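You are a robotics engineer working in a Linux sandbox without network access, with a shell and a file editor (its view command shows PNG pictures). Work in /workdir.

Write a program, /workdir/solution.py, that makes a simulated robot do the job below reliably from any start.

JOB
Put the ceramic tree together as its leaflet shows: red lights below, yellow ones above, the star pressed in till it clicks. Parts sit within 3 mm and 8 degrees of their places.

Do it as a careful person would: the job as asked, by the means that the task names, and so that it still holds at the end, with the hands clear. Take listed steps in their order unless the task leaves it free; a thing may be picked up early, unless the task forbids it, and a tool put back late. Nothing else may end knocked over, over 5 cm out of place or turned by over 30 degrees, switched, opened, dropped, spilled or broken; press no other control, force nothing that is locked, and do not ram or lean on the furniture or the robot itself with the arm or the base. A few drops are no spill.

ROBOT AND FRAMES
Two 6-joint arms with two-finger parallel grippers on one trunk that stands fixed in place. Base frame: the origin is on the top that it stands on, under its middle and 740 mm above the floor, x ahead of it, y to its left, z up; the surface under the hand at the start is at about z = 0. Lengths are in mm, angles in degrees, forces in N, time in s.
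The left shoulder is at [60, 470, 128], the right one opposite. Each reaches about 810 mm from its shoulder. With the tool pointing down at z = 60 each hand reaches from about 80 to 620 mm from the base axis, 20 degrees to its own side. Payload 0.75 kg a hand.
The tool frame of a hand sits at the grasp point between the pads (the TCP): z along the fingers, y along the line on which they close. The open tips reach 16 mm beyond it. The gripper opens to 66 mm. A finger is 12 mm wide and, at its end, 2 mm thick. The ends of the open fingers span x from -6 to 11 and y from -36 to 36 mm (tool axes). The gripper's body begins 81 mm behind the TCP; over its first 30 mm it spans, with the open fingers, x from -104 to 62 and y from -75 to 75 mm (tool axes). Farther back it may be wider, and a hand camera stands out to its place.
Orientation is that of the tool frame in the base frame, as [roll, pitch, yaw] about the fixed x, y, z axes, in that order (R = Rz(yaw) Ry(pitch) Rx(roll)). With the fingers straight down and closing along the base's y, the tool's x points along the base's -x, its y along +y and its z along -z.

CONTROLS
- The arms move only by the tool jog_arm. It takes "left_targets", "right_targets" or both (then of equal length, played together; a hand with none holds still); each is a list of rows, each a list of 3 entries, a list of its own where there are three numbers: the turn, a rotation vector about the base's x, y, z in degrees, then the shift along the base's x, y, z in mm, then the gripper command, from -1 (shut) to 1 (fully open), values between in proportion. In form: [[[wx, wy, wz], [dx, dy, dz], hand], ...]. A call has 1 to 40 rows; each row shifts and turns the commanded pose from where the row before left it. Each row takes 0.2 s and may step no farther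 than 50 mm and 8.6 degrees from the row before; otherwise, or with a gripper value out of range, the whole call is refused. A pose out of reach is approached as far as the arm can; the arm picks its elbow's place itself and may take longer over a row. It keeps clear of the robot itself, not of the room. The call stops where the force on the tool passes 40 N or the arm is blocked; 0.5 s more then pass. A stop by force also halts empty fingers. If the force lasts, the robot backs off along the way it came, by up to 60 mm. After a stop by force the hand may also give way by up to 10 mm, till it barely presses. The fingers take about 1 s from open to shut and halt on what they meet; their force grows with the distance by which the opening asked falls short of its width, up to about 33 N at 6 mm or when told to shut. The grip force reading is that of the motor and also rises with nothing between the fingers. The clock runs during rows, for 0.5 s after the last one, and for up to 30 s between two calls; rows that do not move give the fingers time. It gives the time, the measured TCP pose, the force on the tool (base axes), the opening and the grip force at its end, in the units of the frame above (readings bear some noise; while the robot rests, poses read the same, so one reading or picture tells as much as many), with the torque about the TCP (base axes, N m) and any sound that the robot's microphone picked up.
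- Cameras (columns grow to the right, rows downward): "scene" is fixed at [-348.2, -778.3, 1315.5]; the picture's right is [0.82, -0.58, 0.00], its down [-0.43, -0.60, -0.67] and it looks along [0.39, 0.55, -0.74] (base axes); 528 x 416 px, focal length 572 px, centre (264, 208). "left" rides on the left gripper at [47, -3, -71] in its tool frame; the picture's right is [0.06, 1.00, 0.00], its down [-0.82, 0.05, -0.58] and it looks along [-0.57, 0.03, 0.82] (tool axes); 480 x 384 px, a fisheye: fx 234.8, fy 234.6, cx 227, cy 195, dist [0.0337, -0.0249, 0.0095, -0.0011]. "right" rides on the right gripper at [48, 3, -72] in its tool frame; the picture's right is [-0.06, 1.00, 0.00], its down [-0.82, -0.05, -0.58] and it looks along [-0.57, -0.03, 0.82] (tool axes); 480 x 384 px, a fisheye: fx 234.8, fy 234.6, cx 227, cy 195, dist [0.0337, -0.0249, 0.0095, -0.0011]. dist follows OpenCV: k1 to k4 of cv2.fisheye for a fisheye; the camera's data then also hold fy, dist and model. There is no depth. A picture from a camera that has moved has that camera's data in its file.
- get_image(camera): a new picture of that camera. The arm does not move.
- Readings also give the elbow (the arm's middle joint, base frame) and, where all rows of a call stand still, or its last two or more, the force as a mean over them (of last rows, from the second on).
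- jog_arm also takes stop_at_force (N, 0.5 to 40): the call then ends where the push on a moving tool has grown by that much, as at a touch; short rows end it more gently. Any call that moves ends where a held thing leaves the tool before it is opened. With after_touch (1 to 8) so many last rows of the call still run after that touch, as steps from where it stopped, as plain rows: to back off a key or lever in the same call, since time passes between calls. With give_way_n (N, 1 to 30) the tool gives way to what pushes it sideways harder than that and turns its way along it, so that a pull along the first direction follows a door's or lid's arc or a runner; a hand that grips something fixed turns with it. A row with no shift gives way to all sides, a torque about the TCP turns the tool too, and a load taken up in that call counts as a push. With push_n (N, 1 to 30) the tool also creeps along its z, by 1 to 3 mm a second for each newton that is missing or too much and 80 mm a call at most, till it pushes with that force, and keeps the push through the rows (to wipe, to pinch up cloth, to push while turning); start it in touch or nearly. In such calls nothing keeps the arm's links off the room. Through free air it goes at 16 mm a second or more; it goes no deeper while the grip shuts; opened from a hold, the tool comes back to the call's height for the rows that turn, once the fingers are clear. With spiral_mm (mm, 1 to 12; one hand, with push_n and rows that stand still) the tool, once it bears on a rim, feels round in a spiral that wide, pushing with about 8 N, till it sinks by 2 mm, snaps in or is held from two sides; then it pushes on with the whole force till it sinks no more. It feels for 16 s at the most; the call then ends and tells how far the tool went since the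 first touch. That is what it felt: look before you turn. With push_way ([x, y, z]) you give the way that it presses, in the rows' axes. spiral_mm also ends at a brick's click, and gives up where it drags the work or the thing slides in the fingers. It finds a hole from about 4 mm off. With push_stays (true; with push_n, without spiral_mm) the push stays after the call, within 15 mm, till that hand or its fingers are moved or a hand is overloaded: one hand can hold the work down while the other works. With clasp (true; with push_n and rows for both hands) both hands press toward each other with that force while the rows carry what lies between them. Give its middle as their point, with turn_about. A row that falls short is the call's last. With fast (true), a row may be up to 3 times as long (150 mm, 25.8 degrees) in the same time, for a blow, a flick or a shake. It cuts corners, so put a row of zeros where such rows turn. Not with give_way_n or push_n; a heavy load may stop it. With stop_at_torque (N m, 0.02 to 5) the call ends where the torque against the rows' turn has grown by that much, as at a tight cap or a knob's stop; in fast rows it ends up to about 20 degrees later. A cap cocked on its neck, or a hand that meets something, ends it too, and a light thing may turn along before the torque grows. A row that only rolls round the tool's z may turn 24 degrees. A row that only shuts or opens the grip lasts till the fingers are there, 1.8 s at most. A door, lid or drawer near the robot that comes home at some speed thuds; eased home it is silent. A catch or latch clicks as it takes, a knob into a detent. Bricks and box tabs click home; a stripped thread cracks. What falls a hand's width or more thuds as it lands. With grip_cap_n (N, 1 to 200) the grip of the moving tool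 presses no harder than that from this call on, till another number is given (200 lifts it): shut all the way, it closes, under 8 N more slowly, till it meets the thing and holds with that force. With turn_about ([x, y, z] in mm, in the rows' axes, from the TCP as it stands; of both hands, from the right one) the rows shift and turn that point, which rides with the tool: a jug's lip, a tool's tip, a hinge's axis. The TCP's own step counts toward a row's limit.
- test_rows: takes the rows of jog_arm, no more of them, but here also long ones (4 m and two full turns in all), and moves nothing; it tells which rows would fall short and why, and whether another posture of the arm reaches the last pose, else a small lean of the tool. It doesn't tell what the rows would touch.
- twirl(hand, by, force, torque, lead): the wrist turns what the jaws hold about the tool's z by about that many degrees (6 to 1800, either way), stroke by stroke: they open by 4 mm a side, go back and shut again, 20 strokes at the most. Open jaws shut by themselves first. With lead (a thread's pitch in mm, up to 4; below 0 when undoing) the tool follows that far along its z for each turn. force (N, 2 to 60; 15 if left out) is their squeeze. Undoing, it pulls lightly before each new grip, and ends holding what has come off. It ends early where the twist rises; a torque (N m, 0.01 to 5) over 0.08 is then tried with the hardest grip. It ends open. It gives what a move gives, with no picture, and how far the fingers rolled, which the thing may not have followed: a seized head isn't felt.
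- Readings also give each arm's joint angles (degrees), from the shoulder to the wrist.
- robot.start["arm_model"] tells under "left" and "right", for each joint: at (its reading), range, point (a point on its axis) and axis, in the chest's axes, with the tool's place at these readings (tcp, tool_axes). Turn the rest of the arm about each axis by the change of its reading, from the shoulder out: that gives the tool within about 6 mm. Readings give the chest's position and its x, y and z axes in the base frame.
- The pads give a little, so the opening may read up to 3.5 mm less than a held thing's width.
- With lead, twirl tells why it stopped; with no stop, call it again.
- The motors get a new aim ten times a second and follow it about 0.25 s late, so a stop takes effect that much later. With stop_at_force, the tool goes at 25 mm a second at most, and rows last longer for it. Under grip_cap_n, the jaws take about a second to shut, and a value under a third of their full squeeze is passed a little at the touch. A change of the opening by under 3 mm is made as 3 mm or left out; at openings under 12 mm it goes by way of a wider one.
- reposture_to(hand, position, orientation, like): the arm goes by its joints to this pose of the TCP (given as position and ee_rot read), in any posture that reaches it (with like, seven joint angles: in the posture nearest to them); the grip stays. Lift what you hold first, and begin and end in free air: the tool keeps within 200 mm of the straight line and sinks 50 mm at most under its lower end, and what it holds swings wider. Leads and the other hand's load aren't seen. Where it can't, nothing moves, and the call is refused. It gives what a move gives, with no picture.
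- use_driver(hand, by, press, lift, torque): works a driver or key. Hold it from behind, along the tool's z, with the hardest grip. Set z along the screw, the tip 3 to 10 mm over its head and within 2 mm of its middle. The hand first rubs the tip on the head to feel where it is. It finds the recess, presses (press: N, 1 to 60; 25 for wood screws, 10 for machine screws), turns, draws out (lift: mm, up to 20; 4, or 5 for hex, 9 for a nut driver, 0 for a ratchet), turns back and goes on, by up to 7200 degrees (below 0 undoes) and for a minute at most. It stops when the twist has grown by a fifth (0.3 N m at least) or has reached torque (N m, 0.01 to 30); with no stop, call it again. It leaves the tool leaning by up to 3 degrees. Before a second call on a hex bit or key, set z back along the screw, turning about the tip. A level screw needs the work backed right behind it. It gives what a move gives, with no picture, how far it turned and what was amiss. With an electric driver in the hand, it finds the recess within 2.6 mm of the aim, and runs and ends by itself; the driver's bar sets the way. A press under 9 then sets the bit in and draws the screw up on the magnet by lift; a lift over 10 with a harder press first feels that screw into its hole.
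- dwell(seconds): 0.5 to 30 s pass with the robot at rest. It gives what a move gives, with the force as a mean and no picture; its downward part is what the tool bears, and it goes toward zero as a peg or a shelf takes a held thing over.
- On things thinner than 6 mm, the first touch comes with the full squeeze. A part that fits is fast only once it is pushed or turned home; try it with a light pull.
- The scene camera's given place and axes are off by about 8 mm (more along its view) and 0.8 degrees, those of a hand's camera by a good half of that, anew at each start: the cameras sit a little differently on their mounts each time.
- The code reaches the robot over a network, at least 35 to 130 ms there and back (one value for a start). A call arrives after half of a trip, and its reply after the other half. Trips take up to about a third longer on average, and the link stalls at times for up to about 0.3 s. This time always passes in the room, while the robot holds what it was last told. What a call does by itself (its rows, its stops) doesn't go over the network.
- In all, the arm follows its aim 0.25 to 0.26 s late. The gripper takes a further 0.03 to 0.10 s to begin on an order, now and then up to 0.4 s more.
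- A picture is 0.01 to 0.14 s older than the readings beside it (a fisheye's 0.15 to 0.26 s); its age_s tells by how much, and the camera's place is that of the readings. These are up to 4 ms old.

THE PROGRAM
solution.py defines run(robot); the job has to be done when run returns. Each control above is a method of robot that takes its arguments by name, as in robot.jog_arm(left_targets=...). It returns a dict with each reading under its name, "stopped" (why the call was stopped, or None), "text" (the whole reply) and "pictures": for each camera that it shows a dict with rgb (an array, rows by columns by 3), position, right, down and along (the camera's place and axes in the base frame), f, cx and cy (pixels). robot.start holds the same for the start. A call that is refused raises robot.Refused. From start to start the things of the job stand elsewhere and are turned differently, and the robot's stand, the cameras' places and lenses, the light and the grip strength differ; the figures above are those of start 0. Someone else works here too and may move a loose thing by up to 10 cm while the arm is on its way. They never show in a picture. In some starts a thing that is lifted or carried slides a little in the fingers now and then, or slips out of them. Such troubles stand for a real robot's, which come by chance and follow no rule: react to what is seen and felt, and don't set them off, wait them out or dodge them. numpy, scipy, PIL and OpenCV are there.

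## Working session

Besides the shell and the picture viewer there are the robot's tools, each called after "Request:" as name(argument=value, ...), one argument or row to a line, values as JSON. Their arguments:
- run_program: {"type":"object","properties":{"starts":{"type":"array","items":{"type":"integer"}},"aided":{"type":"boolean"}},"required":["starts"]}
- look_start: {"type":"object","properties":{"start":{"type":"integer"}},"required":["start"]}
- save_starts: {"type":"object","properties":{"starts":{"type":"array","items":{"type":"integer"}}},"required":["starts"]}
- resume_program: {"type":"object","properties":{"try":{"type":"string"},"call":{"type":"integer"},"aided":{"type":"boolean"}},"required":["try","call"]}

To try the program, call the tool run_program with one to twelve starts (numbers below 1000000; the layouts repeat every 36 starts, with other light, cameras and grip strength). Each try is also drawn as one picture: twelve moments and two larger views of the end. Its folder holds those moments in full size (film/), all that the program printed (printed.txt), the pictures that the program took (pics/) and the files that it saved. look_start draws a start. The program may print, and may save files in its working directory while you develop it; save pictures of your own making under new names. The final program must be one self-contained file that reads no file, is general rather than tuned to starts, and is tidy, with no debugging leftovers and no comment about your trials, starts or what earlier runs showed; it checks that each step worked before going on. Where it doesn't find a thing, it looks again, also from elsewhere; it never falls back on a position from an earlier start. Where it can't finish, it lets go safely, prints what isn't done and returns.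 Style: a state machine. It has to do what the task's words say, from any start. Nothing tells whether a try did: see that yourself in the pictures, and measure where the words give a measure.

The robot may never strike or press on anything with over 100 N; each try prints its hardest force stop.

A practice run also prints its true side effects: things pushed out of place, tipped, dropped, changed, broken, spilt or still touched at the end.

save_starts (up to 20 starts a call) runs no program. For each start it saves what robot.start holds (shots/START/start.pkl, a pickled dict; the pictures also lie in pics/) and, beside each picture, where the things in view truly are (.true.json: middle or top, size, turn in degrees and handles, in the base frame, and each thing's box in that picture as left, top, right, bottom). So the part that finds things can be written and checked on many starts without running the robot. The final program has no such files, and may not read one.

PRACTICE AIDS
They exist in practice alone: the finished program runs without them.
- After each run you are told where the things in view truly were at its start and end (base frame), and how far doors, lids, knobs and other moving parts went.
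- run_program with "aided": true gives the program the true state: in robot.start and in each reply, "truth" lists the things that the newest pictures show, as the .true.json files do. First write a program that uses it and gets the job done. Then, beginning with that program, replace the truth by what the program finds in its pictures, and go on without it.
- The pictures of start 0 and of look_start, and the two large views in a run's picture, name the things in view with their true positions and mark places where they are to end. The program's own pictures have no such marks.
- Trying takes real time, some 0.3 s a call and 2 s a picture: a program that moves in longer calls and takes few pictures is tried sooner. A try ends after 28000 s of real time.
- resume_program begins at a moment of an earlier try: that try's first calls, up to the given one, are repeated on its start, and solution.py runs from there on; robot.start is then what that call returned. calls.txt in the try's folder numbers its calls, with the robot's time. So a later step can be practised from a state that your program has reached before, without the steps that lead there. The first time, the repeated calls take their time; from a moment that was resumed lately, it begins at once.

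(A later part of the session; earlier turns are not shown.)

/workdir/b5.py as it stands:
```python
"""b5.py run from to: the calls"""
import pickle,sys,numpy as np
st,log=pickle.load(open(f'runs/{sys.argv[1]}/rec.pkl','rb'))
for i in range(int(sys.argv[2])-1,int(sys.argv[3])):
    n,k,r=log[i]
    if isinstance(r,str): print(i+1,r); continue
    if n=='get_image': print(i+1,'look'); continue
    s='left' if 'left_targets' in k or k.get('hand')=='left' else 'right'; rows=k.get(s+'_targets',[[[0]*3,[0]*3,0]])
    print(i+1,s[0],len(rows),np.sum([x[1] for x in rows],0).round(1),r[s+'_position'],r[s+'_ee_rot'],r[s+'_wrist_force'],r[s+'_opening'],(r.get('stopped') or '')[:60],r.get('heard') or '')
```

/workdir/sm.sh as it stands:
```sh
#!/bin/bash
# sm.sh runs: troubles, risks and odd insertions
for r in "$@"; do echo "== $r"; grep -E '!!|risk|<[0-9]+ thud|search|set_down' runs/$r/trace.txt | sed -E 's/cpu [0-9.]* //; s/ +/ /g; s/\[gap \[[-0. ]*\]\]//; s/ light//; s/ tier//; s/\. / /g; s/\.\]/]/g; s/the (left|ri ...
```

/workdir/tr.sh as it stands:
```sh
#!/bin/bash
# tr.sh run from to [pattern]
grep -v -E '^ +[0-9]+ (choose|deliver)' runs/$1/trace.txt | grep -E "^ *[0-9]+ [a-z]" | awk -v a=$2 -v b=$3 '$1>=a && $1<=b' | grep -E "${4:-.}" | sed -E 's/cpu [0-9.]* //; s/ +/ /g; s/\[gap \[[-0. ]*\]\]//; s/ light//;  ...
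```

```bash
cd /workdir; cat src/h_job.py
```

```text
# --------------------------------------------------------------------------------------- job

class Step:
    """One place of the tree: which shape goes there, on which carrier, and where in the carrier's frame."""

    def __init__(self, shape, carrier, socket=None):
        self.shape, self.carrier, self.socket = shape, carrier, socket
        self.seat = shift(z=carrier.platform) if socket is None else shift(*socket) @ shift(z=-STEM_LENGTH)
        self.part, self.troubles, self.misses = None, 0, 0
        self.tried = []  # the tool's poses in which the step has run into trouble


def leaflet_steps():
    return [Step(LARGE, BASE), *(Step(RED, LARGE, socket) for socket in LARGE.sockets),
            Step(MEDIUM, LARGE), *(Step(YELLOW, MEDIUM, socket) for socket in MEDIUM.sockets),
            Step(SMALL, MEDIUM), Step(STAR, SMALL, SMALL.sockets[0])]


class Plan(NamedTuple):
    cost: float
    arm: Arm
    part: Part
    hold: np.ndarray
    direct: bool


class Builder:
    """The state machine. Every state is a method that returns the next state."""

    PARKING = {"left": (300, 500, 310), "right": (300, -500, 310)}
    SURVEY = {"right": [(300, -120, 280, 135, 5), (280, -130, 290, 0, 8), (370, -130, 290, 0, 30), (300, -40, 270, 65, 22)],
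              "left": [(280, 170, 290, 0, 8), (370, 170, 290, 0, 30), (310, 130, 280, -125, 10),
                       (340, 330, 280, -165, 0), (280, 470, 290, 0, 8), (370, 470, 290, 0, 30)]}
    ALLOWANCES = (0.65, 0.65, 0.65, -0.4, 1.7)  # how far short of a socket a peg is aimed, try by try
    MOST_TROUBLES = 14

    def __init__(self, robot):
        self.robot, self.calibration, self.room = robot, Calibration(), Room()
        self.arms = {side: Arm(robot, side, self.calibration) for side in SHOULDERS}
        self.steps = leaflet_steps()
        self.arm, self.step, self.plan, self.first_view = self.arms["left"], self.steps[0], None, None
        self.surveyed, self.reviewed, self.clicked = False, True, False

    def run(self):
        state = self.survey
        while state:
            try:
                state = state()
            except Trouble as trouble:
                print(f"{self.step.shape.name}: {trouble}")
                state = self.recover

    # ----- states

    def survey(self):
        """Look over the table with both hands, calibrate them, and note the parts and the clutter."""
        views = []
        for self.arm in self.arms.values():
            self.arm.bend_elbow()
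        for side, other in (("left", "right"), ("right", "left")):
            self.park(self.arms[other])
            self.arm, own = self.arms[side], []
            for x, y, z, yaw, tilt in self.SURVEY[side]:
                self.travel(shift(x, y, z) @ hand_down(yaw, tilt))
                own.append(self.arm.look())
            self.arm.adjust_camera(own)
            views += own
        for shape, pose in calibrate(self.calibration, views).items():
            self.room.parts.append(Part(shape, pose))
        for view in views:
            self.room.note(view)
        self.surveyed = True
        return self.choose

    def choose(self):
        """Take up the first open step, and choose the part and the arm for it."""
        step = next((step for step in self.steps if step.part is None), None)
        if self.step.troubles > self.MOST_TROUBLES:
            return self.finish
        if step is None and not self.clicked:
            self.step = self.steps[-1]
            return self.press
        if not self.reviewed and (step is None or step.socket is None):
            return self.review
        if step is None:
            return self.finish
        self.step = step
        if self.carrier is None or not self.room.loose(step.shape):
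            return self.search
        if not self.carrier.squared:
            self.use(self.arms["left"])
            self.locate(self.carrier)
        plans = [plan for plan in map(self.plan_for, self.in_the_way()) if plan.arm]
        self.plan = min(plans or map(self.plan_for, self.room.loose(step.shape)), key=lambda plan: plan.cost)
        if self.plan.arm is None:
            self.use(self.arms["left" if self.plan.part.middle[1] > -100 else "right"])
            self.locate(self.plan.part)
            raise Trouble("no hand can bring it to its place")
        return self.inspect

    def search(self):
        """Look round the table from near by, till the missing part turns up."""
        shape = self.step.carrier if self.carrier is None else self.step.shape
        places = [np.array([x, y, 15.0]) for x in (130, 300, 470) for y in range(-220, 700, 170)]
        self.room.false_places.clear()
        self.step.troubles += 1
        while places and self.step.troubles <= self.MOST_TROUBLES:
            places.sort(key=lambda place: -length(place - self.arm.tool[:3, 3]))
            place = places.pop()
            self.use(self.arms["left" if place[1] > -100 else "right"])
            self.travel(self.planner().viewpoint(self.arm, place[None], 240 + 20 * (self.step.troubles % 5)))
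            view = self.look()
            fit = find_scalloped(view, shape) if isinstance(shape, Scalloped) else None
            if fit:
                self.room.parts.append(Part(shape, upright(fit.pose, 0)))
            if fit or self.room.loose(shape):
                return self.choose
        self.step.troubles += 4
        raise Trouble(f"found no {shape.name}")

    def inspect(self):
        """Measure the chosen part from near by, and plan anew with what was seen."""
        arm, part = self.use(self.plan.arm), self.plan.part
        try:
            self.first_view = self.locate(part)
        except Gone:
            return self.choose
        self.plan = self.plan_for(part)
        return self.grasp if self.plan.arm is arm else self.choose

    def grasp(self):
        arm, part, grip = self.arm, self.plan.part, self.plan.part.shape.grip
        self.travel(shift(z=HOVER) @ part.pose @ self.plan.hold)
        if not self.confirm(part, [self.first_view, self.look()]):
            raise Trouble(f"the {part.shape.name} is not where it was")
        tool = part.pose @ self.plan.hold
        arm.set_opening(grip.width + grip.spare)
        arm.approach(shift(z=28) @ tool, PADS, (5,), across=1.5)
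        arm.approach(shift(z=4) @ tool, PADS, (8, 4), across=1.0)
        if arm.lower(tool, PADS, stride=5, firmness=5) > 3:
            raise Trouble("the fingers met something on the way down")
        arm.set_opening(0)
        if not -4 < arm.opening - grip.width < 2.5:
            raise Trouble(f"the fingers closed to {arm.opening:.0f} mm")
        in_hand = inverse(arm.tool) @ part.pose
        part.in_hand = shift(y=-carry(in_hand, part.shape.middle)[1]) @ in_hand
        arm.load = part
        self.room.bare |= self.room.ground_of(part)
        arm.rise(HOVER)
        self.look(fit_new_load)
        return self.deliver

    def deliver(self):
        """Decide whether the held part goes to the tree or to a stop on the table."""
        if self.arm.load.askew or not self.plan_for(self.arm.load).direct:
            return self.set_down
        return self.stack if self.step.socket is None else self.insert

    def set_down(self):
        arm, part = self.arm, self.arm.load
        planner, held = self.planner(), (inverse(part.in_hand)[None], np.zeros(1))
        _, _, rest = min((planner.relay(arm, taker, part, self.seats_for(part), *held) for taker in self.arms.values()),
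                         key=lambda option: option[0])
        if rest is None:
            raise Trouble("there is no room to set it down")
        self.travel(shift(z=HOVER) @ rest @ inverse(part.in_hand))
        self.look()
        tool, foot = rest @ inverse(part.in_hand), part.in_hand[:3, 3]
        arm.approach(shift(z=5) @ tool, foot, (8, 4), across=2)
        arm.lower(shift(z=-8) @ tool, foot, stride=2, firmness=2.5)
        self.let_go()
        part.pose, part.seen_from = shift(z=rest[2, 3] - part.pose[2, 3]) @ part.pose, 0.0
        part.set_downs += 1
        if part.set_downs > 2:
            raise Trouble("it has been set down again")
        return self.choose

    def stack(self):
        """Lower the held tier on to its carrier's tenon; the small tier does not show which way it fits."""
        arm, part = self.arm, self.arm.load
        self.locate(self.carrier)
        for _ in range(1 if part.shape.square else 2):
            seat = self.best_seat()
            self.travel(shift(z=HOVER) @ seat @ inverse(part.in_hand))
            self.look()
            tool, foot = seat @ inverse(part.in_hand), part.in_hand[:3, 3]
            arm.approach(shift(z=TENON_HEIGHT + 3) @ tool, foot, (9, 5, 2), across=0.6)
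            above = arm.lower(shift(z=-6) @ tool, foot, stride=4, firmness=4) - 6
            if abs(above) < 3.5:
                self.let_go()
                return self.check
            arm.rise(HOVER - above)
            if not part.shape.square:
                part.in_hand = part.in_hand @ turn(2, 45)
        raise Trouble(f"it came to rest {above:.0f} mm above its seat")

    def insert(self):
        """Put the held peg's stem into its socket; watch that it sinks in and that the tier does not tip under it.

        Where the stem comes down on the rim, the height of that touch tells how far from the camera it really is.
        """
        arm, part, carrier, step = self.arm, self.arm.load, self.carrier, self.step
        on_carrier = self.hover_over_socket()
        tool, tip = carrier.pose @ on_carrier @ shift(z=STEM_LENGTH) @ inverse(part.in_hand), part.in_hand[:3, 3]
        mouth = carry(tool, tip)
        sight = unit(mouth - carry(tool, arm.mount[:3, 3]))
        allowance = self.ALLOWANCES[step.misses % len(self.ALLOWANCES)]
        tool = shift(*-allowance * unit(sight[:2]) - part.shape.range_error * sight[:2]) @ tool
        arm.approach(shift(z=3.7) @ tool, tip, (8, 5.5, 3, 1.3), across=0.45)
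        for depth in (1.7, 4.0, 6.4):
            arm.lower(shift(z=-depth) @ tool, tip, stride=8, firmness=6)
            view = self.look(fit_load if part.shape is STAR else None)
            moved = socket_shift(view, carrier.shape, carrier.pose, step.socket)
            NOTES.append(f'[in {(mouth - carry(arm.tool, part.in_hand[:3, 3]))[2]:.1f} {moved if moved is None else moved[2].round(1)}]')
            if moved is not None:
                sunk = (mouth + moved - carry(arm.tool, part.in_hand[:3, 3]))[2]
                if sunk > 0.75 * depth - 1.4 and -moved[2] < 1.2 + 0.25 * depth:
                    continue
                farther = 0.8 * np.clip(-sunk - 0.5, -1, 3) / -sight[2]
                part.in_hand = shift(*farther * unit(tip - arm.mount[:3, 3])) @ part.in_hand
                NOTES.append(f'[farther {farther:.1f}]')
            step.misses += 1
            arm.ease_up(depth + 5.5)
            raise Trouble("the stem missed the socket")
        NOTES.append(f'[slope {length(sight[:2]) / -sight[2]:.1f} range {(mouth - carry(tool, tip))[:2] @ unit(sight[:2]):.1f} seen {(mouth + moved - carry(arm.tool, part.in_hand[:3, 3]))[:2] @ unit(sight[:2]):.1f}]')
        self.let_go()
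        return self.check

    def check(self):
        """See that the part stays in its seat."""
        part, view = self.plan.part, self.look()
        if isinstance(part.shape, Peg):
            part.pose, self.reviewed = self.nearest_seat(part.pose), False
            NOTES.append(f'[share {colour_share(view, part.shape, part.pose):.2f}]')
            if self.missing([part], view):
                self.room.parts.remove(part)
                raise Trouble("it has not stayed in its socket")
        else:
            if not self.confirm(part, [view]):
                self.locate(part)
            gap = twist(inverse(self.nearest_seat(part.pose)) @ part.pose)
            NOTES.append(f'[gap {gap.round(1)}]')
            if length(gap[:3]) > 6 or length(gap[3:]) > 8:
                raise Trouble("it is not in its seat")
        self.step.part, part.mounted, part.squared = part, True, True
        return self.choose

    def press(self):
        """Press the star home, with a fingertip on each side of its top, till it clicks."""
        star, planner = self.step.part, self.planner(without=self.step.part)
        tilts = np.tile((0, 12, 25), 2)
        holds = shift(z=STAR_SHOULDER) @ hand_down(np.repeat((90, 270), 3), tilts) @ shift(*-FINGERTIPS)
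        costs = {arm: planner.cost(arm, star.pose @ holds, hand_points(20)) + (tilts / 15) ** 2 + (arm is not self.arm)
                 + strain(arm.joints_for(shift(z=25) @ star.pose @ holds)) for arm in self.arms.values()}
        arm = self.use(min(costs, key=lambda arm: costs[arm].min()))
        hold, self.reviewed = holds[costs[arm].argmin()], False
        if self.missing([star], self.locate(self.carrier)):
            self.step.troubles += 1
            return self.review
        self.travel(shift(z=35) @ star.pose @ hold)
        fit = refit([self.look()], STAR, star.pose)
        NOTES.append(f'[star fit {fit and (fit.pose - star.pose)[:3, 3].round(1)} cost {costs[arm].min():.1f}]')
        tool, clicks = (fit.pose if fit else star.pose) @ hold, arm.clicks
        arm.set_opening(20)
        try:
            arm.approach(shift(z=18) @ tool, FINGERTIPS, (5,), across=1.2)
            arm.approach(shift(z=4) @ tool, FINGERTIPS, (5, 2), across=0.8)
            for depth in np.arange(-1, 18, 1.5):
                if arm.clicks == clicks:
                    arm.step_to(carry(tool, FINGERTIPS) - (0, 0, depth), FINGERTIPS, trust=0)
                    NOTES.append(f'{depth}:{(carry(arm.tool, FINGERTIPS) - carry(tool, FINGERTIPS))[2]:.1f}/{self.robot.log[-1][2][arm.side + "_wrist_force"][2]:.0f}')
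        finally:
            self.clicked = arm.clicks > clicks
        if not self.clicked:
            raise Trouble("it has not clicked")
        arm.rise(40)
        arm.set_opening(Arm.FULL_OPENING)
        return self.choose

    def review(self):
        """Look the tree over, and take up again any step whose peg is gone."""
        done = [step for step in self.steps if step.part]
        self.use(self.arms["left"])
        view = self.locate([step.part for step in done if step.socket is None][-1])
        missing = self.missing([step.part for step in done if step.socket is not None], view)
        for step in done:
            if step.part in missing:
                print(f"a {step.shape.name} is missing from the tree")
                self.room.parts.remove(step.part)
                step.part, step.troubles = None, step.troubles + 3
                self.clicked &= step.shape is not STAR
        self.reviewed = True
        return self.choose

    def recover(self):
        """Get the hand clear, find out whether it still holds its part, and go on from there."""
        arm, part = self.arm, self.plan and self.plan.part
        self.step.troubles += 1
        self.step.tried.append(arm.tool)
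        if part:
            part.failures += 1
        try:
            if arm.load and arm.opening < arm.load.shape.grip.width - 5:
                print(f"the {arm.load.shape.name} has slipped out of the fingers")
                self.room.parts.remove(arm.load)
                arm.load = None
            if arm.load is None and arm.grip == -1:
                arm.set_opening(arm.opening + 10)
            arm.rise(np.clip(300 - arm.tool[2, 3], 0, 30))
            if arm.load is None:
                arm.set_opening(Arm.FULL_OPENING)
        except Trouble as trouble:
            print(f"while backing off: {trouble}")
        if self.step.troubles > self.MOST_TROUBLES:
            return self.give_up
        if not self.surveyed:
            return self.survey
        return self.deliver if arm.load else self.choose

    def give_up(self):
        """Leave a held part on the table, or else on whatever is under the hand."""
        arm = self.arm
        for way_out in (self.set_down, self.lower_load):
            try:
                if arm.load:
                    way_out()
            except Trouble as trouble:
                print(f"while letting go: {trouble}")
        return self.finish

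    def finish(self):
        try:
            self.arm.set_opening(Arm.FULL_OPENING)
            self.arm.load = None
            self.park(self.arm)
        except Trouble as trouble:
            print(f"while clearing the hand: {trouble}")
        undone = [f"{step.shape.name} not in place" for step in self.steps if step.part is None]
        if not self.clicked:
            undone.append("star not pressed in")
        print(f"Not done: {', '.join(undone)}." if undone else "The tree is put together.")

    # ----- planning

    @property
    def carrier(self):
        return self.room.part(self.step.carrier)

    def planner(self, without=None):
        return Planner(self.room, self.step.tried, without)

    def in_the_way(self):
        """The loose parts that the large tier, once it is on the base, would cover or hem in against a shoulder."""
        def caught(part):
            gap = length((carry(part.pose, part.shape.hull) - self.carrier.pose[:3, 3])[:, :2]).min() - LARGE.radius
            return gap < (25 if min(length((part.middle - at)[:2]) for at in SHOULDERS.values()) < 190 else 8)

        others = [part for part in self.room.parts if part.shape not in (BASE, LARGE) and part.failures < 4]
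        return list(filter(caught, others)) if self.step.shape is LARGE else []

    def seats(self):
        """The poses that the step's part may have on the tree."""
        turns = np.arange(0, 360, 15 if self.step.shape in (RED, YELLOW) else 90)
        return self.carrier.pose @ self.step.seat @ turn(2, turns)

    def seats_for(self, part):
        """The step's seats; for a part whose turn has not come, poses above them."""
        return self.seats() if part.shape is self.step.shape else shift(z=120) @ self.seats()

    def nearest_seat(self, pose):
        return min(self.seats(), key=lambda seat: abs(wrap(heading(seat[:, 0]) - heading(pose[:, 0]))))

    def best_seat(self):
        arm, seats, hold = self.arm, self.seats(), inverse(self.arm.load.in_hand)
        costs = self.planner().mounting(arm, arm.load.shape, seats, hold[None])[:, 0]
        if costs.min() > Planner.WORST_COST:
            raise Trouble("its place is out of reach")
        return seats[np.argmin(costs + np.abs(arm.joints_for(seats @ hold) - arm.joints).max(1) / 200)]

    def plan_for(self, part):
        """The cheapest way to bring the part to the tree or, if its turn has not come, out of the way."""
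        planner, seats = self.planner(without=part), self.seats_for(part)
        if part.in_hand is None:
            picks = {arm: planner.pick(arm, part) for arm in self.arms.values()}
            picks = {arm: pick for arm, pick in picks.items() if len(pick[0])}
        else:
            picks = {self.arm: (inverse(part.in_hand)[None], np.zeros(1))}
        plans = [Plan(planner.WORST_COST, None, part, None, False)]
        for arm, pick in picks.items() if part.shape is self.step.shape else ():
            cost, hold = planner.direct(arm, part, seats, *pick)
            plans.append(Plan(cost, arm, part, hold, True))
        relay_cost = planner.RELAY_COST * (1 + part.set_downs)
        if min(plan.cost for plan in plans) > relay_cost + 1:
            for arm, pick in picks.items():
                for taker in self.arms.values():
                    cost, hold, _ = planner.relay(arm, taker, part, seats, *pick)
                    plans.append(Plan(cost + relay_cost, arm, part, hold, False))
        plan = min(plans, key=lambda plan: plan.cost)
        return plan._replace(cost=plan.cost + part.failures if plan.arm else np.inf)

    # ----- moving

    def use(self, arm):
        """Go on with this arm, once the other is out of its way."""
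        if arm is not self.arm:
            self.park(self.arm)
        self.arm = arm
        return arm

    def park(self, arm):
        self.arm = arm
        self.travel(shift(*self.PARKING[arm.side]) @ hand_down(0, 8))

    def travel(self, tool):
        self.arm.follow(self.planner().way(self.arm, tool))

    def hover_over_socket(self):
        """Bring the held peg close over its socket and measure the tier there; return the seat on that tier."""
        arm, part, carrier = self.arm, self.arm.load, self.carrier
        seat = self.best_seat()
        on_carrier = inverse(carrier.pose) @ seat
        self.travel(shift(z=STEM_LENGTH + HOVER) @ seat @ inverse(part.in_hand))
        if not self.confirm(carrier, [self.look()]):
            self.locate(carrier)
            self.travel(shift(z=STEM_LENGTH + HOVER) @ carrier.pose @ on_carrier @ inverse(part.in_hand))
        tool = carrier.pose @ on_carrier @ inverse(part.in_hand)
        arm.approach(shift(z=STEM_LENGTH + 14) @ tool, part.in_hand[:3, 3], (4,), across=1.5)
        if not self.confirm(carrier, [self.look()]):
            raise Trouble(f"cannot make out the {carrier.shape.name} under it")
        return on_carrier

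    def lower_load(self):
        part = self.arm.load
        table = carry(self.arm.tool @ part.in_hand, part.shape.hull)[:, 2].min()
        self.arm.lower(shift(z=-table - 5) @ self.arm.tool, PADS, stride=6, firmness=3)
        self.let_go()

    def let_go(self):
        arm, part = self.arm, self.arm.load
        part.pose, part.in_hand, part.askew, arm.load = arm.tool @ part.in_hand, None, False, None
        arm.set_opening(part.shape.grip.width + part.shape.grip.spare)
        arm.rise(HOVER)
        arm.set_opening(Arm.FULL_OPENING)

    # ----- looking

    def look(self, measure_load=fit_load):
        """Take a picture; measure the load in it, and note what it shows of the table."""
        view, load = self.arm.look(), self.arm.load
        if load and self.arm.opening < load.shape.grip.width - 5:
            raise Trouble("the hand is empty")
        if load and measure_load and not load.askew:
            before, in_hand = load.in_hand, measure_load(view, load.shape, load.in_hand)
            load.askew = in_hand is None
            if load.askew:
                raise Trouble("cannot tell how it lies in the fingers")
            load.in_hand = in_hand
            if length(twist(inverse(before) @ in_hand)[3:]) > 7:
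                raise Trouble("it has swung in the fingers")
            view.develop()
        self.room.note(view)
        return view

    def move(self, part, pose):
        """Take note of a part's new pose; the whole tree goes with a mounted part."""
        change = pose @ inverse(part.pose)
        for other in self.room.parts:
            if other is part or part.mounted and other.mounted:
                other.pose = change @ other.pose
        part.seen_from = 0.0
        if isinstance(part.shape, Peg):
            self.room.merge(part)

    def confirm(self, part, views):
        """Measure the part anew; tell whether it is still about where it was."""
        fit = refit(views, part.shape, part.pose) if part in self.room.parts else None
        if fit:
            self.move(part, fit.pose)
        return fit is not None

    def locate(self, part):
        """Look at the part, from new sides if need be, till its pose is certain; return that view."""
        shape, earlier = part.shape, []
        while len(earlier) < 5 and part in self.room.parts:
            points = carry(part.pose, np.concatenate(shape.pieces[:2])[::4])
            distance = (150 + shape.radius) * (1 + 0.15 * len(earlier))
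            earlier.append(self.planner().viewpoint(self.arm, points, distance, earlier))
            self.travel(earlier[-1])
            view = self.look()
            fit = refit([view], shape, part.pose)
            if fit is None:
                fit = find_again(view, shape, part.pose)
                part.squared &= fit is None or (part.mounted and shape is not BASE)
            if fit and part in self.room.parts:
                square = fit.pose if part.squared or isinstance(shape, Peg) else squared_up(fit)
                self.move(part, fit.pose if square is None else square)
                if square is not None:
                    part.squared = True
                    return view
        if part.mounted:
            raise Trouble(f"cannot make out the {shape.name}")
        self.room.discard(part)
        raise Gone(f"the {shape.name} is no longer where it was")

    def missing(self, pegs, view):
        """The pegs that show in their sockets neither in this view nor in three more, each from another side."""
        missing, earlier = [], []
        while True:
            unseen = [peg for peg in pegs if colour_share(view, peg.shape, peg.pose) < 0.5]
            earlier = earlier if unseen[:1] == pegs[:1] else []
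            if len(earlier) == 3:
                missing.append(unseen.pop(0))
                earlier = []
            pegs = unseen
            if not pegs:
                return missing
            points = carry(pegs[0].pose, pegs[0].shape.pieces[0][::8])
            earlier.append(self.planner().viewpoint(self.arm, points, 190, earlier))
            self.travel(earlier[-1])
            view = self.look()


def run(robot):
    Builder(robot).run()
```

```bash
cd /workdir; cat src/d_finding.py src/b_shapes.py
```

```text
# ----------------------------------------------------------------------------- finding parts

END_ON = np.cos(np.radians(19))  # a line of sight that is steeper than this runs along a peg
CELL = 3.0
CELLS = np.stack(np.meshgrid(np.arange(-90, 720, CELL), np.arange(-510, 780, CELL), indexing="ij"), -1)


def from_above(view, z, *masks):
    """Which cells of the level z the view shows, and the masks laid out on these cells."""
    pixels = view.project(np.dstack([CELLS, np.full(CELLS.shape[:2], z)]))
    seen = view.shows(pixels)
    return [seen] + [seen & (sample(mask.astype(np.float32), pixels) > 0.5) for mask in masks]


def share_within(cells, inner, outer):
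    """For every cell, the share of set cells in a ring around it."""
    reach = int(outer / CELL)
    distance = CELL * np.hypot(*np.mgrid[-reach:reach + 1, -reach:reach + 1])
    kernel = ((distance >= inner) & (distance <= outer)).astype(np.float32)
    return cv2.filter2D(cells.astype(np.float32), -1, kernel / kernel.sum(), borderType=cv2.BORDER_CONSTANT)


def fit_any_scallop(view, shape, place, slack):
    """The best fit near this place, whichever way the scallops point."""
    fits = [Fit(view, shape, place @ turn(2, yaw), slack, (9, 6, 4, 2, 2))
            for yaw in np.arange(4) * 90 / shape.count]
    return max(fits, key=lambda fit: fit.quality)


def find_scalloped(view, shape, z=0.0):
    """Fit of the base or of a tier that stands at the height z somewhere in the view, or None."""
    colour = view.colour("white") if shape is BASE else grow(grow(view.colour("green"), 5), -4)
    seen, coloured = from_above(view, z + 12, colour)
    disc, halo = (0, 0.9 * shape.radius), (1.1 * shape.radius, 1.1 * shape.radius + 15)
    inside, outside = (share_within(coloured, *zone) / (share_within(seen, *zone) + 1e-3) for zone in (disc, halo))
    score = (inside - outside) * (share_within(seen, *disc) > 0.55)
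    for _ in range(3):
        if score.max() < 0.45:
            break
        peak = CELLS[np.unravel_index(score.argmax(), score.shape)]
        around = length(CELLS - peak) < shape.radius
        x, y = CELLS[around & (score > score.max() - 0.03)].mean(0)
        fit = fit_any_scallop(view, shape, shift(x, y, z), (8, 8, 12, 2, 2, 6))
        if fit.quality > (0.9 if shape is BASE else 0.78):
            return fit
        score[around] = 0
    return None


def hole_contrast(view, place):
    """How clearly the view shows a socket's dark hole in the plane of this pose and near it."""
    pitch, margin = 0.25, 16
    steps = pitch * np.arange(-margin - 8, margin + 9)
    plane = np.dstack([*np.meshgrid(steps, steps, indexing="ij"), np.zeros((len(steps),) * 2)])
    pixels = view.project(carry(place, plane))
    seen = view.shows(pixels).astype(np.float32)
    shade = np.log(sample(view.rgb, pixels)[..., 1] + 30)
    distance = pitch * np.hypot(*np.mgrid[-margin:margin + 1, -margin:margin + 1])
    means, shares = [], []
    for inner, outer in ((0, 2.4), (2.8, 4.0)):
        kernel = np.clip((outer - distance) / pitch, 0, 1) * (distance >= inner)
        share, total = (cv2.matchTemplate(image, (kernel / kernel.sum()).astype(np.float32), cv2.TM_CCORR)
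                        for image in (seen, shade * seen))
        means.append(total / (share + 1e-6))
        shares.append(share)
    return ((means[1] - means[0]) * (np.minimum(*shares) > 0.8)).max()


def tenon_contrast(view, pose):
    """How strongly the picture shows the base's square tenon at this pose."""
    across = np.arange(-3, 3.01, 0.5)
    side = np.dstack(np.broadcast_arrays(TENON_WIDTH / 2 + across[:, None], np.linspace(-12, 12, 13), BASE.height))
    contrasts = []
    for yaw in range(0, 360, 90):
        pixels = view.project(carry(pose @ turn(2, yaw), side))
        if view.shows(pixels).all():
            profile = np.median(np.diff(sample(view.rgb, pixels)[..., 2], axis=0), axis=1)
            contrasts.append(np.sqrt(np.abs(profile).sum()))
    return np.mean(contrasts) / 5 if len(contrasts) > 1 else 0.0


def squared_up(fit):
    """The fitted pose, turned by whole scallops till its x lies across a face of the tenon; None if unclear."""
    view, shape = fit.view, fit.shape
    if shape is SMALL:
        return fit.pose
    poses = [fit.pose @ turn(2, yaw) for yaw in np.arange(0, 89, 360 / shape.count)]
    if shape is BASE:
        scores = [tenon_contrast(view, pose) for pose in poses]
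    else:
        scores = [np.mean([hole_contrast(view, pose @ shift(*socket)) for socket in shape.sockets]) for pose in poses]
    second, best = np.sort(scores)[-2:]
    return poses[np.argmax(scores)] if best > 1.4 * second + 0.05 else None


def centroid(mask):
    moments = cv2.moments(mask.astype(np.uint8), True)
    return np.array([moments["m10"], moments["m01"]]) / max(moments["m00"], 1)


def peg_blobs(view, shape):
    """Masks of the blobs on wood that have about this peg's colour and size, each with its place."""
    count, labels, stats, middles = cv2.connectedComponentsWithStats(view.colour(shape.colour).astype(np.uint8))
    wood = view.colour("wood")
    for label in range(1, count):
        place = view.on_level(middles[label], 7 if shape is STAR else 17)
        distance = length(place - view.camera[:3, 3])
        area = stats[label, cv2.CC_STAT_AREA] * (distance / view.lens.focal[0]) ** 2
        if distance < 560 and shape.area[0] < area < shape.area[1]:
            blob = labels == label
            surround = grow(blob, 5) & ~grow(blob, 2)
            if wood[surround].mean() > 0.55:
                yield blob, place


def resting_guesses(view, shape, blob, place):
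    """The peg's resting poses, standing or lying, with the best match to the blob first."""
    rests = [turn(2, yaw) @ shape.lying for yaw in range(0, 360, 12)] + [np.eye(4)] * (shape is not STAR)
    guesses = []
    for rest in rests:
        middle = carry(rest, shape.middle)
        pose = shift(*(place - middle)[:2]) @ rest
        for _ in range(2):
            outline = view.silhouette(shape, pose) & ~view.mask
            seen, drawn = view.on_level(np.array([[centroid(blob), centroid(outline)]]), middle[2])[0]
            pose = shift(*seen - drawn) @ pose
        guesses.append(((outline & blob).sum() / (outline | blob).sum(), pose))
    return [pose for _, pose in sorted(guesses, key=lambda guess: -guess[0])]


def fit_peg(view, shape, blob, place):
    """The best fit of a resting peg to this blob."""
    fits = [Fit(view, shape, pose, (3, 3, 0.5, 0.5, 0.5, 8), (7, 5, 3, 2))
            for pose in resting_guesses(view, shape, blob, place)[:8]]
    return max(fits, key=lambda fit: fit.quality)


def convincing(fit):
    return fit.quality > (0.65 if fit.shape is STAR else 0.72)


def refit(views, shape, pose):
    """Fit of a part that is still within a few millimetres of this pose, or None."""
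    if isinstance(shape, Scalloped):
        fit = Fit(views[-1], shape, upright(pose), (4, 4, 2, 0.5, 0.5, 4))
    else:
        if len(views) > 1:
            raised = Fit(views, shape, pose, (3, 3, 5, 0.5, 0.5, 6), (9, 6, 4, 2)).pose
            pose = raised if raised[2, 3] - pose[2, 3] > 3 else pose
        fit = Fit(views[-1], shape, pose, (2, 2, 0.3, 0.5, 0.5, 6))
    return fit if convincing(fit) else None


def find_again(view, shape, pose):
    """Fit of a part that has been moved from this pose, turned as little from it as its shape allows; or None."""
    if isinstance(shape, Peg):
        fits = [fit_peg(view, shape, blob, place) for blob, place in peg_blobs(view, shape)
                if length(place - carry(pose, shape.middle)) < 25]
        return max(filter(convincing, fits), key=lambda fit: fit.quality, default=None)
    fit = find_scalloped(view, shape, pose[2, 3])
    return fit and refit([view], shape, upright(turned_like(fit, pose), pose[2, 3]))


def turned_like(fit, pose):
    """The fitted pose, turned by whole scallops to head most nearly as this pose does."""
    gap = heading(pose[:, 0]) - heading(fit.pose[:, 0])
    return fit.pose @ turn(2, gap - wrap(gap, 360 / fit.shape.count))


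def fit_new_load(view, shape, in_hand):
    """The pose in the tool's frame of a part that has just been lifted, which is about this one.

    One picture hardly tells how far off the part is. So it is taken to have kept its height and its lean.
    """
    before = view.tool @ in_hand
    fit = Fit(view, shape, before, (1.5, 0.7, 0.45, 1.5, 0.5, 2.5), mask=view.hand_mask,
              axes=turn(2, heading(view.tool[:, 1]) - 90))
    if convincing(fit) and length(carry(fit.pose - before, shape.middle)) < 2.5:
        return inverse(view.tool) @ fit.pose
    return fit_load(view, shape, in_hand, play=4)


def fit_load(view, shape, in_hand, play=1):
    """The held part's pose in the tool's frame: this one, unless it has clearly slid along its axis or swung.

    Every part can swing about the line between the pads; the star, held by two points, can also cant.
    A light that is seen end on tells nothing. The answer is None where no pose agrees with the view.
    """
    if shape in (RED, YELLOW) and unit(carry(inverse(in_hand), view.arm.mount[:3, 3]))[2] > END_ON:
        return in_hand
    tool, mask = view.tool, view.hand_mask
    grip = tool @ shift(*PADS) @ turn(1, heading(in_hand[[2, 0], 2]))
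    held = inverse(grip) @ tool @ in_hand
    cants = turn(0, (6, -6, 12, -12, 18, -18) if shape is STAR else ())
    trials = (((0, 4, -4, -8), [np.eye(4)], (0.1, 0.3, 3, 1, 0.2, 1.5), 0.06),
              ((0, -5), [*turn(1, (0, 8, -8, 16, -16)), *cants], (0.7, 0.7, 3, 2, 3, 2.5), 0.15 if shape is STAR else 0.22),
              ((0, -6), turn(1, np.r_[24:70:9, -24:-70:-9]), (2, 0.7, 3, 1.5, 5, 2.5), 0.35))
    chosen, quality = in_hand, Fit(view, shape, tool @ in_hand, np.full(6, 0.02), (2,), mask).quality
    for slides, swings, slack, gain in trials:
        if quality + gain < 1:
            best = max((Fit(view, shape, grip @ swing @ held @ shift(z=slide), np.multiply(slack, (play, play, 1, 1, 1, 1)),
                            (6, 4, 3, 2), mask, shift(*-grip[:3, 3]) @ grip)
                        for slide in slides for swing in swings), key=lambda fit: fit.quality)
            if best.quality > max(quality + gain, 0.5 + 0.55 * gain):
                chosen, quality = inverse(tool) @ best.pose, best.quality
    return chosen if quality > 0.22 else None


def socket_shift(view, shape, pose, socket):
    """How far this socket lies from its place, as it does where a push on its rim tips the tier; or None."""
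    hinge = pose @ turn(2, heading(socket)) @ shift(TENON_WIDTH / 2 + 8)
    fits = [Fit(view, shape, hinge @ turn(1, angle) @ inverse(hinge) @ pose, (1, 1, 1, 3, 3, 1), (6, 4, 2, 2))
            for angle in (0, 3, 6, 10)]
    fit = max(fits, key=lambda fit: fit.quality)
    return carry(fit.pose - pose, socket) if fit.quality > 0.5 else None


def colour_share(view, shape, pose):
    """The share of a peg's top that has the peg's colour in the view; 0 where the hand hides it."""
    outline = grow(view.silhouette(shape, pose), -1)
    return (outline & view.colour(shape.colour)).sum() / max((outline & ~view.mask).sum(), 0.5 * outline.sum(), 1)


def calibrate(calibration, views):
    """Calibrate the arms on the base and the tiers that these views show; return the poses of those."""
    landmarks, used = [], set()
    for view in views * 2:
        for shape in (BASE, LARGE, MEDIUM, SMALL):
            fit = None if (view, shape) in used else find_scalloped(view, shape)
            if fit is None:
                continue
            used.add((view, shape))
            middle = shift(*shape.middle)
            known = [index for other, index in landmarks if other is shape
                     and length((calibration.landmarks[index] - fit.pose)[:2, 3]) < 45]
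            index = known[-1] if known else calibration.add_landmark(upright(fit.pose, 0) @ middle)
            landmarks.append((shape, index))
            fit = Fit(view, shape, turned_like(fit, calibration.landmarks[index]), (9, 9, 9, 5, 5, 5), (3, 2))
            calibration.add_sighting(view.arm.side, view.joints, index, view.arm.mount @ fit.in_camera @ middle,
                                     fit.information)
            calibration.solve()
    return {shape: upright(calibration.landmarks[index], 0) for shape, index in sorted(landmarks, key=landmarks.count)}


# ------------------------------------------------------------------------------------ shapes
# Every shape tells which of its edges a camera at `eye` (in the shape's frame) can see, as
# points with tangents, and how such an edge looks in a picture.

TENON_WIDTH, TENON_HEIGHT, STEM_LENGTH = 34.0, 15.0, 10.0
STAR_SHOULDER = 50.5  # height at which fingers 20 mm apart meet the star from above
PADS, FINGERTIPS = np.array([(4.5, 0.0, 12.5), (4.2, 0.0, 16.3)])  # their middles, in the tool's frame


class Grip(NamedTuple):
    """How a part is held."""

    width: float
    spare: float  # how much wider the fingers open for it
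    standing: float  # height of the fingertips when it stands
    step: float  # the turns about its axis that give the same hold
    lying: float = 0.0  # place of the pads along its axis when it lies


def lathe(*profile):
    return np.concatenate([ring(radius, z, 32) for radius, z in profile])


class Scalloped:
    """A round ceramic part with scalloped rims, a top to hold it by and maybe four sockets.

    A rim is given by its phase in scallops, its radii near a tip and in a valley, and its height.
    The top is given by its radius and by the heights at which it begins and ends.
    """

    PLACES = np.array([0.09, 0.21, 0.35, 0.5, 0.65, 0.79, 0.91])

    def __init__(self, name, count, rims, top, sockets=np.zeros((0, 3)), white=False):
        self.name, self.count, self.rims, self.sockets = name, count, rims, sockets
        self.channel, self.look = ("white", "outward") if white else ("blue", "ridge")
        self.radius, self.platform, self.height = rims[0][1] + 3, top[1], top[2]
        self.square = top[0] > TENON_WIDTH / 2
        self.grip = Grip(TENON_WIDTH if self.square else 2 * top[0], 20, self.platform + 2.5, 90 if self.square else 15)
        self.middle = np.array([0, 0, 0.4 * self.height])
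        self.core = np.array([(valley, z) for _, _, valley, z in rims] + [(top[0], top[1]), (top[0], top[2])])
        outline = np.r_[[(self.radius - 2, 0), (self.radius, rims[0][3])], self.core[1:] + [3, 0]]
        outline = np.concatenate([between(lower, upper, 3) for lower, upper in zip(outline, outline[1:])])
        self.pieces = [lathe(lower, upper) for lower, upper in zip(outline, outline[1:])]
        self.hull = np.concatenate(self.pieces[:3] + self.pieces[3::3])[::3]
        self.profile = np.array([1, 0.71, 0.24, 0] if white else [1, 0.61, 0.18, 0])
        loops = [self.rim_points(*rim) for rim in rims]
        self.points = np.concatenate(loops)
        self.tangents = np.concatenate([-unit(np.gradient(loop.reshape(count, -1, 3), axis=1)).reshape(-1, 3)
                                        for loop in loops])

    def rim_points(self, phase, tip, valley, z):
        radius = np.tile(valley + (tip - valley) * np.r_[self.profile, self.profile[2::-1]], self.count)
        angle = 2 * np.pi * (np.arange(self.count)[:, None] + self.PLACES + phase).ravel() / self.count
        return np.c_[radius * np.cos(angle), radius * np.sin(angle), np.full(len(angle), float(z))]

    def edges(self, eye):
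        sight = self.points[:, None] + unit(eye - self.points)[:, None] * np.arange(5, 80, 2.0)[:, None]
        solid = np.interp(sight[..., 2], self.core[:, 1], self.core[:, 0], left=0, right=0)
        hidden = length(sight[..., :2]) < solid + 2 * (sight[..., 2] > self.points[:, None, 2] + 10)
        for socket in self.sockets:
            hidden |= (length(sight[..., :2] - socket[:2]) < 8.5) & (sight[..., 2] < socket[2] + 1)
        seen = ~hidden.any(1) | hidden.any(1).all()
        return self.points[seen], self.tangents[seen]


class Peg:
    """A small part on a stem, made of convex pieces and known by its silhouette.

    `range_error` is how much farther from the camera its tip lies in the hand than its fit tells.
    """

    def __init__(self, name, colour, area, pieces, look, middle, lying, spacing, grip, range_error):
        self.name, self.colour, self.area, self.grip = name, colour, area, grip
        self.pieces, self.look, self.spacing, self.range_error = pieces, look, spacing, range_error
        self.channel = "ruddy" if colour == "red" else "warm"
        self.hull = np.concatenate([piece[::1 + len(piece) // 40] for piece in pieces])
        self.middle = np.array([0.0, 0.0, middle])
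        self.lying = lying
        self.height = max(piece[:, 2].max() for piece in pieces)
        self.radius = max(piece[:, 0].max() for piece in pieces)

    def edges(self, eye):
        ahead = unit(self.middle - eye)
        right = unit(np.cross(ahead, np.eye(3)[np.abs(ahead).argmin()]))
        axes = np.c_[right, np.cross(ahead, right)] * length(self.middle - eye)

        def flat(points):
            return ((points - eye) @ axes / ((points - eye) @ ahead)[:, None]).astype(np.float32)

        hulls = [piece[cv2.convexHull(flat(piece), returnPoints=False).ravel()] for piece in self.pieces]
        points, tangents = [], []
        for hull in hulls:
            loop = np.r_[hull, hull[:1]]
            run = np.r_[0, np.cumsum(length(np.diff(flat(loop), axis=0)))]
            at = np.arange(0, run[-1], self.spacing)
            behind, here, beyond = (np.stack([np.interp((at + step) % run[-1], run, c) for c in loop.T], -1)
                                    for step in (-0.8, 0, 0.8))
            keep = length(flat(beyond) - flat(behind)) > 1.45
            for other in hulls:
                if other is not hull:
                    corners = flat(other)
                    keep &= np.array([cv2.pointPolygonTest(corners, p, True) < -0.8 for p in flat(here).tolist()])
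            points.append(here[keep])
            tangents.append(unit(beyond - behind)[keep])
        return np.concatenate(points), np.concatenate(tangents)


class Fingers:
    """The dark fingers as their own hand's camera sees them, in the tool's frame."""

    channel, look, middle = "dark", "outward", np.zeros(3)
    LINES = np.array([[(-23.9, 6.29, -48.3), (-0.8, -0.05, 17.0)], [(0.8, 0.08, 15.9), (8.9, 0.25, 16.3)],
                      [(8.4, 2.04, 16.6), (18.4, 23.1, -32.7)], [(9.9, 6.86, -43.3), (6.9, 5.73, -28.6)],
                      [(20.1, 7.93, -54.0), (12.7, 6.97, -46.0)], [(8.8, 7.85, -55.9), (20.4, 7.79, -56.0)]])
    COUNTS = (14, 4, 12, 4, 5, 6)

    def __init__(self, opening):
        self.lines = self.LINES + [0, opening / 2, 0]

    def edges(self, eye):
        points = np.concatenate([between(*line, n) for line, n in zip(self.lines, self.COUNTS)])
        tangents = np.repeat(unit(self.lines[:, 1] - self.lines[:, 0]), self.COUNTS, 0)
        return np.r_[points, points * [1, -1, 1]], np.r_[tangents, tangents * [-1, 1, -1]]


def star_points(radius, notch, thickness, height):
    """The five points of the star, each a convex piece."""
    kite = np.array([(0, 0), (notch, -36), (radius, 0), (notch, 36)])
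    pieces = []
    for angle in range(0, 360, 72):
        direction = np.radians(kite[:, 1] + angle)
        face = np.c_[kite[:, 0] * np.sin(direction), np.zeros(4), height + kite[:, 0] * np.cos(direction)]
        pieces.append(np.r_[face + [0, thickness / 2, 0], face - [0, thickness / 2, 0]])
    return pieces


STEM = lathe((1.2, 0), (2.45, 1.5), (2.45, STEM_LENGTH + 0.5))
BULB = lathe((5.45, 10), (5.6, 17), (5.85, 22), (5.25, 26), (3.4, 32), (0.6, 38.2))

BASE = Scalloped("base", 16, [(0, 66.5, 63.9, 8.6)], (21, 36, 51), white=True)
LARGE = Scalloped("large tier", 12, [(0, 90.5, 82.5, 8.85), (0.5, 70.1, 63.85, 21.4), (0, 48.5, 44.65, 38.5)],
                  (21, 50, 65), sockets=ring(79.5, 26.8, 4))
MEDIUM = Scalloped("medium tier", 12, [(0.5, 64.7, 58.95, 7.4), (0, 44.05, 40.3, 20.7), (0.5, 35.4, 33.2, 35.65)],
                   (21, 46, 61), sockets=ring(53.7, 25.5, 4, 45))
SMALL = Scalloped("small tier", 8, [(0, 38.55, 35.5, 8.2), (0.5, 32.0, 29.35, 21.2), (0, 21.95, 20.65, 36.0)],
                  (10, 48, 60), sockets=np.array([[0, 0, 59.4]]))
RED, YELLOW = (Peg(colour + " light", colour, (55, 400), [BULB, STEM], "outward", 21, shift(z=5.6) @ turn(1, 89), 1.3,
                   Grip(11, 11, 12.5, 15, 19), 1.0) for colour in ("red", "yellow"))
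STAR = Peg("star", "yellow", (400, 1200), [lathe((6.55, 10), (6.55, 18.2)), STEM] + star_points(22.5, 10.2, 6.5, 34.3),
           "either", 32, shift(z=8.4) @ turn(1, 94) @ turn(2, 90), 1.8, Grip(42.8, 12, 30, 180, 41.2), 2.3)
```

```bash
cd /workdir; ./sm.sh 027_start11 027_start24 027_start18; cat b1.py tl.py
```

```text
== 027_start11
 95 insert red left cost 2.1 at [294 176 91] [in 2.2 0.1] [in 3.6 -0.1] [in 6.8 -3.2] [farther -0.9] !! the stem missed the socket
 255 stack medium left cost 0.0 at [293 254 182] !! row 1 (left hand): the held thing lef
 297 search medium right cost 0.0 at [ 189 -315 172] !! found no medium tier
 336 search medium left cost 0.0 at [208 39 185] !! found no medium tier
 377 search medium left cost 0.0 at [440 497 198] !! found no medium tier
0.4:1.0/-0.1 0.6:1.2/0.7 1.5:1.5/1.2 0.4:1.0/1.4 
== 027_start24
 249 stack medium left cost 0.5 at [351 61 216] !! row 4 (left hand): the held thing lef
 290 search medium left cost 0.5 at [438 491 175] !! found no medium tier
 331 search medium left cost 0.5 at [209 491 163] !! found no medium tier
 371 search medium left cost 0.5 at [447 514 223] !! found no medium tier
0.4:1.1/1.7 0.5:1.1/1.2 1.5:1.5/1.0 1.1:1.4/2.0 
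== 027_start18
 37 choose large left cost 0.0 at [210 86 186] !! cannot make out the base
 50 choose large left cost 0.0 at [212 483 189] !! cannot make out the base
 63 choose large left cost 0.0 at [476 334 188] !! cannot make out the base
 77 choose large left cost 0.0 at [115 397 221] !! cannot make out the base
0.4:1.0/0.3 0.4:1.0/1.4 1.1:1.4/0.8 1.1:1.4/0.5 1.1:1.4/1.1 1.1:1.4/0.9 1.1:1.4/1.5 1.1:1.4/1.3 0.5:1.7/1.2 
"""b1.py run r call...: pictures with overlays"""
from cache import *
G={'NOTES':[]}; exec(''.join(open(f).read() for f in sorted(glob.glob('src/[a-h]_*.py'))),G)
run=sys.argv[1]; calls=list(map(int,sys.argv[3:])); r=int(sys.argv[2]); ims=[]; L=[]
for v in get(run,G,lambda d:d['call'] in calls):
    im=show(G,v,(3 if r<80 else 2) if r else 1,r,(227,190)); ims.append(im); L.append(str(v.call))
    if v.load: print(v.call,v.by,G['twist'](v.before).round(1),G['twist'](v.in_hand).round(1))
montage(ims,'tmp/a.png',3,1,L)
"""truth log: tl.py run from to name-part"""
from replay import *
st,log=pickle.load(open(folder(sys.argv[1])+'/rec.pkl','rb')); a,c=map(int,sys.argv[2:4]); known={}
for i,(n,k,r) in enumerate(log):
    if n!='get_image' or i+1>c: continue
    new=[]
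    for t in r['truth']:
        if not any(w in t['name'] for w in sys.argv[4].split(',')): continue
        p=np.r_[t['centre'],t['tilt']/2]; K=known.setdefault(t['name'],[])
        if not any(np.abs(p-q).max()<1.5 for q in K): K.append(p); new.append(f"{t['name'][:5]} {[int(x) for x in t['centre']]} t{t['tilt']}")
    if new and i+1>=a: print(i+1,'; '.join(new))
```

```bash
cd /workdir; export OMP_NUM_THREADS=1 OPENBLAS_NUM_THREADS=1; python3 tl.py 027_start24 0 300 medium,large,base; ./tr.sh 027_start24 225 262; python3 b5.py 027_start24 240 256 | cut -c1-220; ls runs/027_start24 runs/027_start24/film
```

```text
3 tree  [313, 174, 26] t0; large [372, 428, 33] t0; mediu [455, -42, 31] t0
44 large [371, 429, 74] t0
46 large [178, 291, 69] t10
48 large [312, 173, 110] t1
63 large [313, 174, 69] t0
246 mediu [455, -40, 66] t1
248 mediu [341, 57, 158] t14
254 mediu [351, 46, 55] t26
 225 check red right cost 3.0 at [284. 99. 132.] [share 0.95]
 229 review red left cost 3.0 at [303. 252. 184.] 
 231 inspect medium left cost 0.5 at [431. 13. 129.] 
 246 grasp medium left cost 0.5 at [457. -40. 98.] 
 249 stack medium left cost 0.5 at [351. 61. 216.] !! the left arm stopped: stopped in row 4 (left hand): the held thing lef
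 252 recover medium left cost 0.5 at [351. 61. 253.] 
240 l 2 [-0.1 -1.1  1.7] [463.0, -24.7, 67.7] [-173.6, 24.0, 159.9] [-0.1, 0.2, 1.0] 53.8  
241 l 2 [-0.3 -0.2  0.6] [461.4, -24.8, 66.7] [-173.8, 23.7, 159.8] [-3.0, 5.9, 0.1] 53.8  
242 l 2 [ 2.4  0.8 -3.1] [461.4, -25.1, 66.6] [-173.8, 23.8, 159.8] [-0.5, 2.1, 1.6] 53.8  
243 l 2 [-1.2  2.  -2.9] [460.3, -24.5, 60.1] [-173.9, 23.7, 159.6] [2.1, -3.2, 2.9] 53.8  
244 l 3 [0 0 0] [461.9, -24.1, 59.9] [-173.9, 24.2, 160.0] [0.5, 0.0, 2.6] 33.3  
245 l 5 [-0.5 -1.9 62.5] [460.6, -23.2, 95.2] [-174.2, 23.5, 159.7] [1.0, -1.2, -5.2] 33.3  
246 look
247 l 18 [-112.4  102.6   78.9] [350.1, 74.2, 190.6] [178.1, 11.8, -150.3] [2.4, -3.6, -3.5] 33.3  
248 look
249 l 20 [-36.8 108.8  -7.7] [349.7, 75.6, 216.7] [178.4, 12.1, -150.1] [0.2, 0.4, -1.6] 0.0 stopped in row 4 (left hand): the held thing left the tool;  
250 l 3 [0 0 0] [349.4, 75.5, 216.6] [178.4, 12.1, -149.9] [1.7, -2.4, 2.8] 9.9  
251 l 5 [ 0.3  0.  32.8] [349.6, 75.4, 253.3] [179.1, 12.1, -150.3] [-4.3, 8.3, -5.0] 9.9  
252 l 3 [0 0 0] [349.9, 75.6, 253.3] [179.1, 12.2, -150.3] [-2.3, 2.4, 0.1] 66.0  
253 l 12 [-139.9  -10.7  -66.4] [210.7, 65.1, 179.0] [175.0, -1.5, -129.8] [3.1, -6.8, 2.7] 66.0  
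254 look
255 l 20 [-182.1  111.8   -7.2] [29.3, 176.2, 180.7] [176.7, -4.4, 170.3] [0.0, -5.4, 3.1] 66.0  
256 look
runs/027_start24:
calls.txt
film
film.png
pics
printed.txt
rec.pkl
solution.py
trace.txt
views.pkl

runs/027_start24/film:
00_0s.png
01_34s.png
02_72s.png
03_112s.png
04_150s.png
05_190s.png
06_236s.png
07_301s.png
08_375s.png
09_495s.png
10_625s.png
11_732s.png
```

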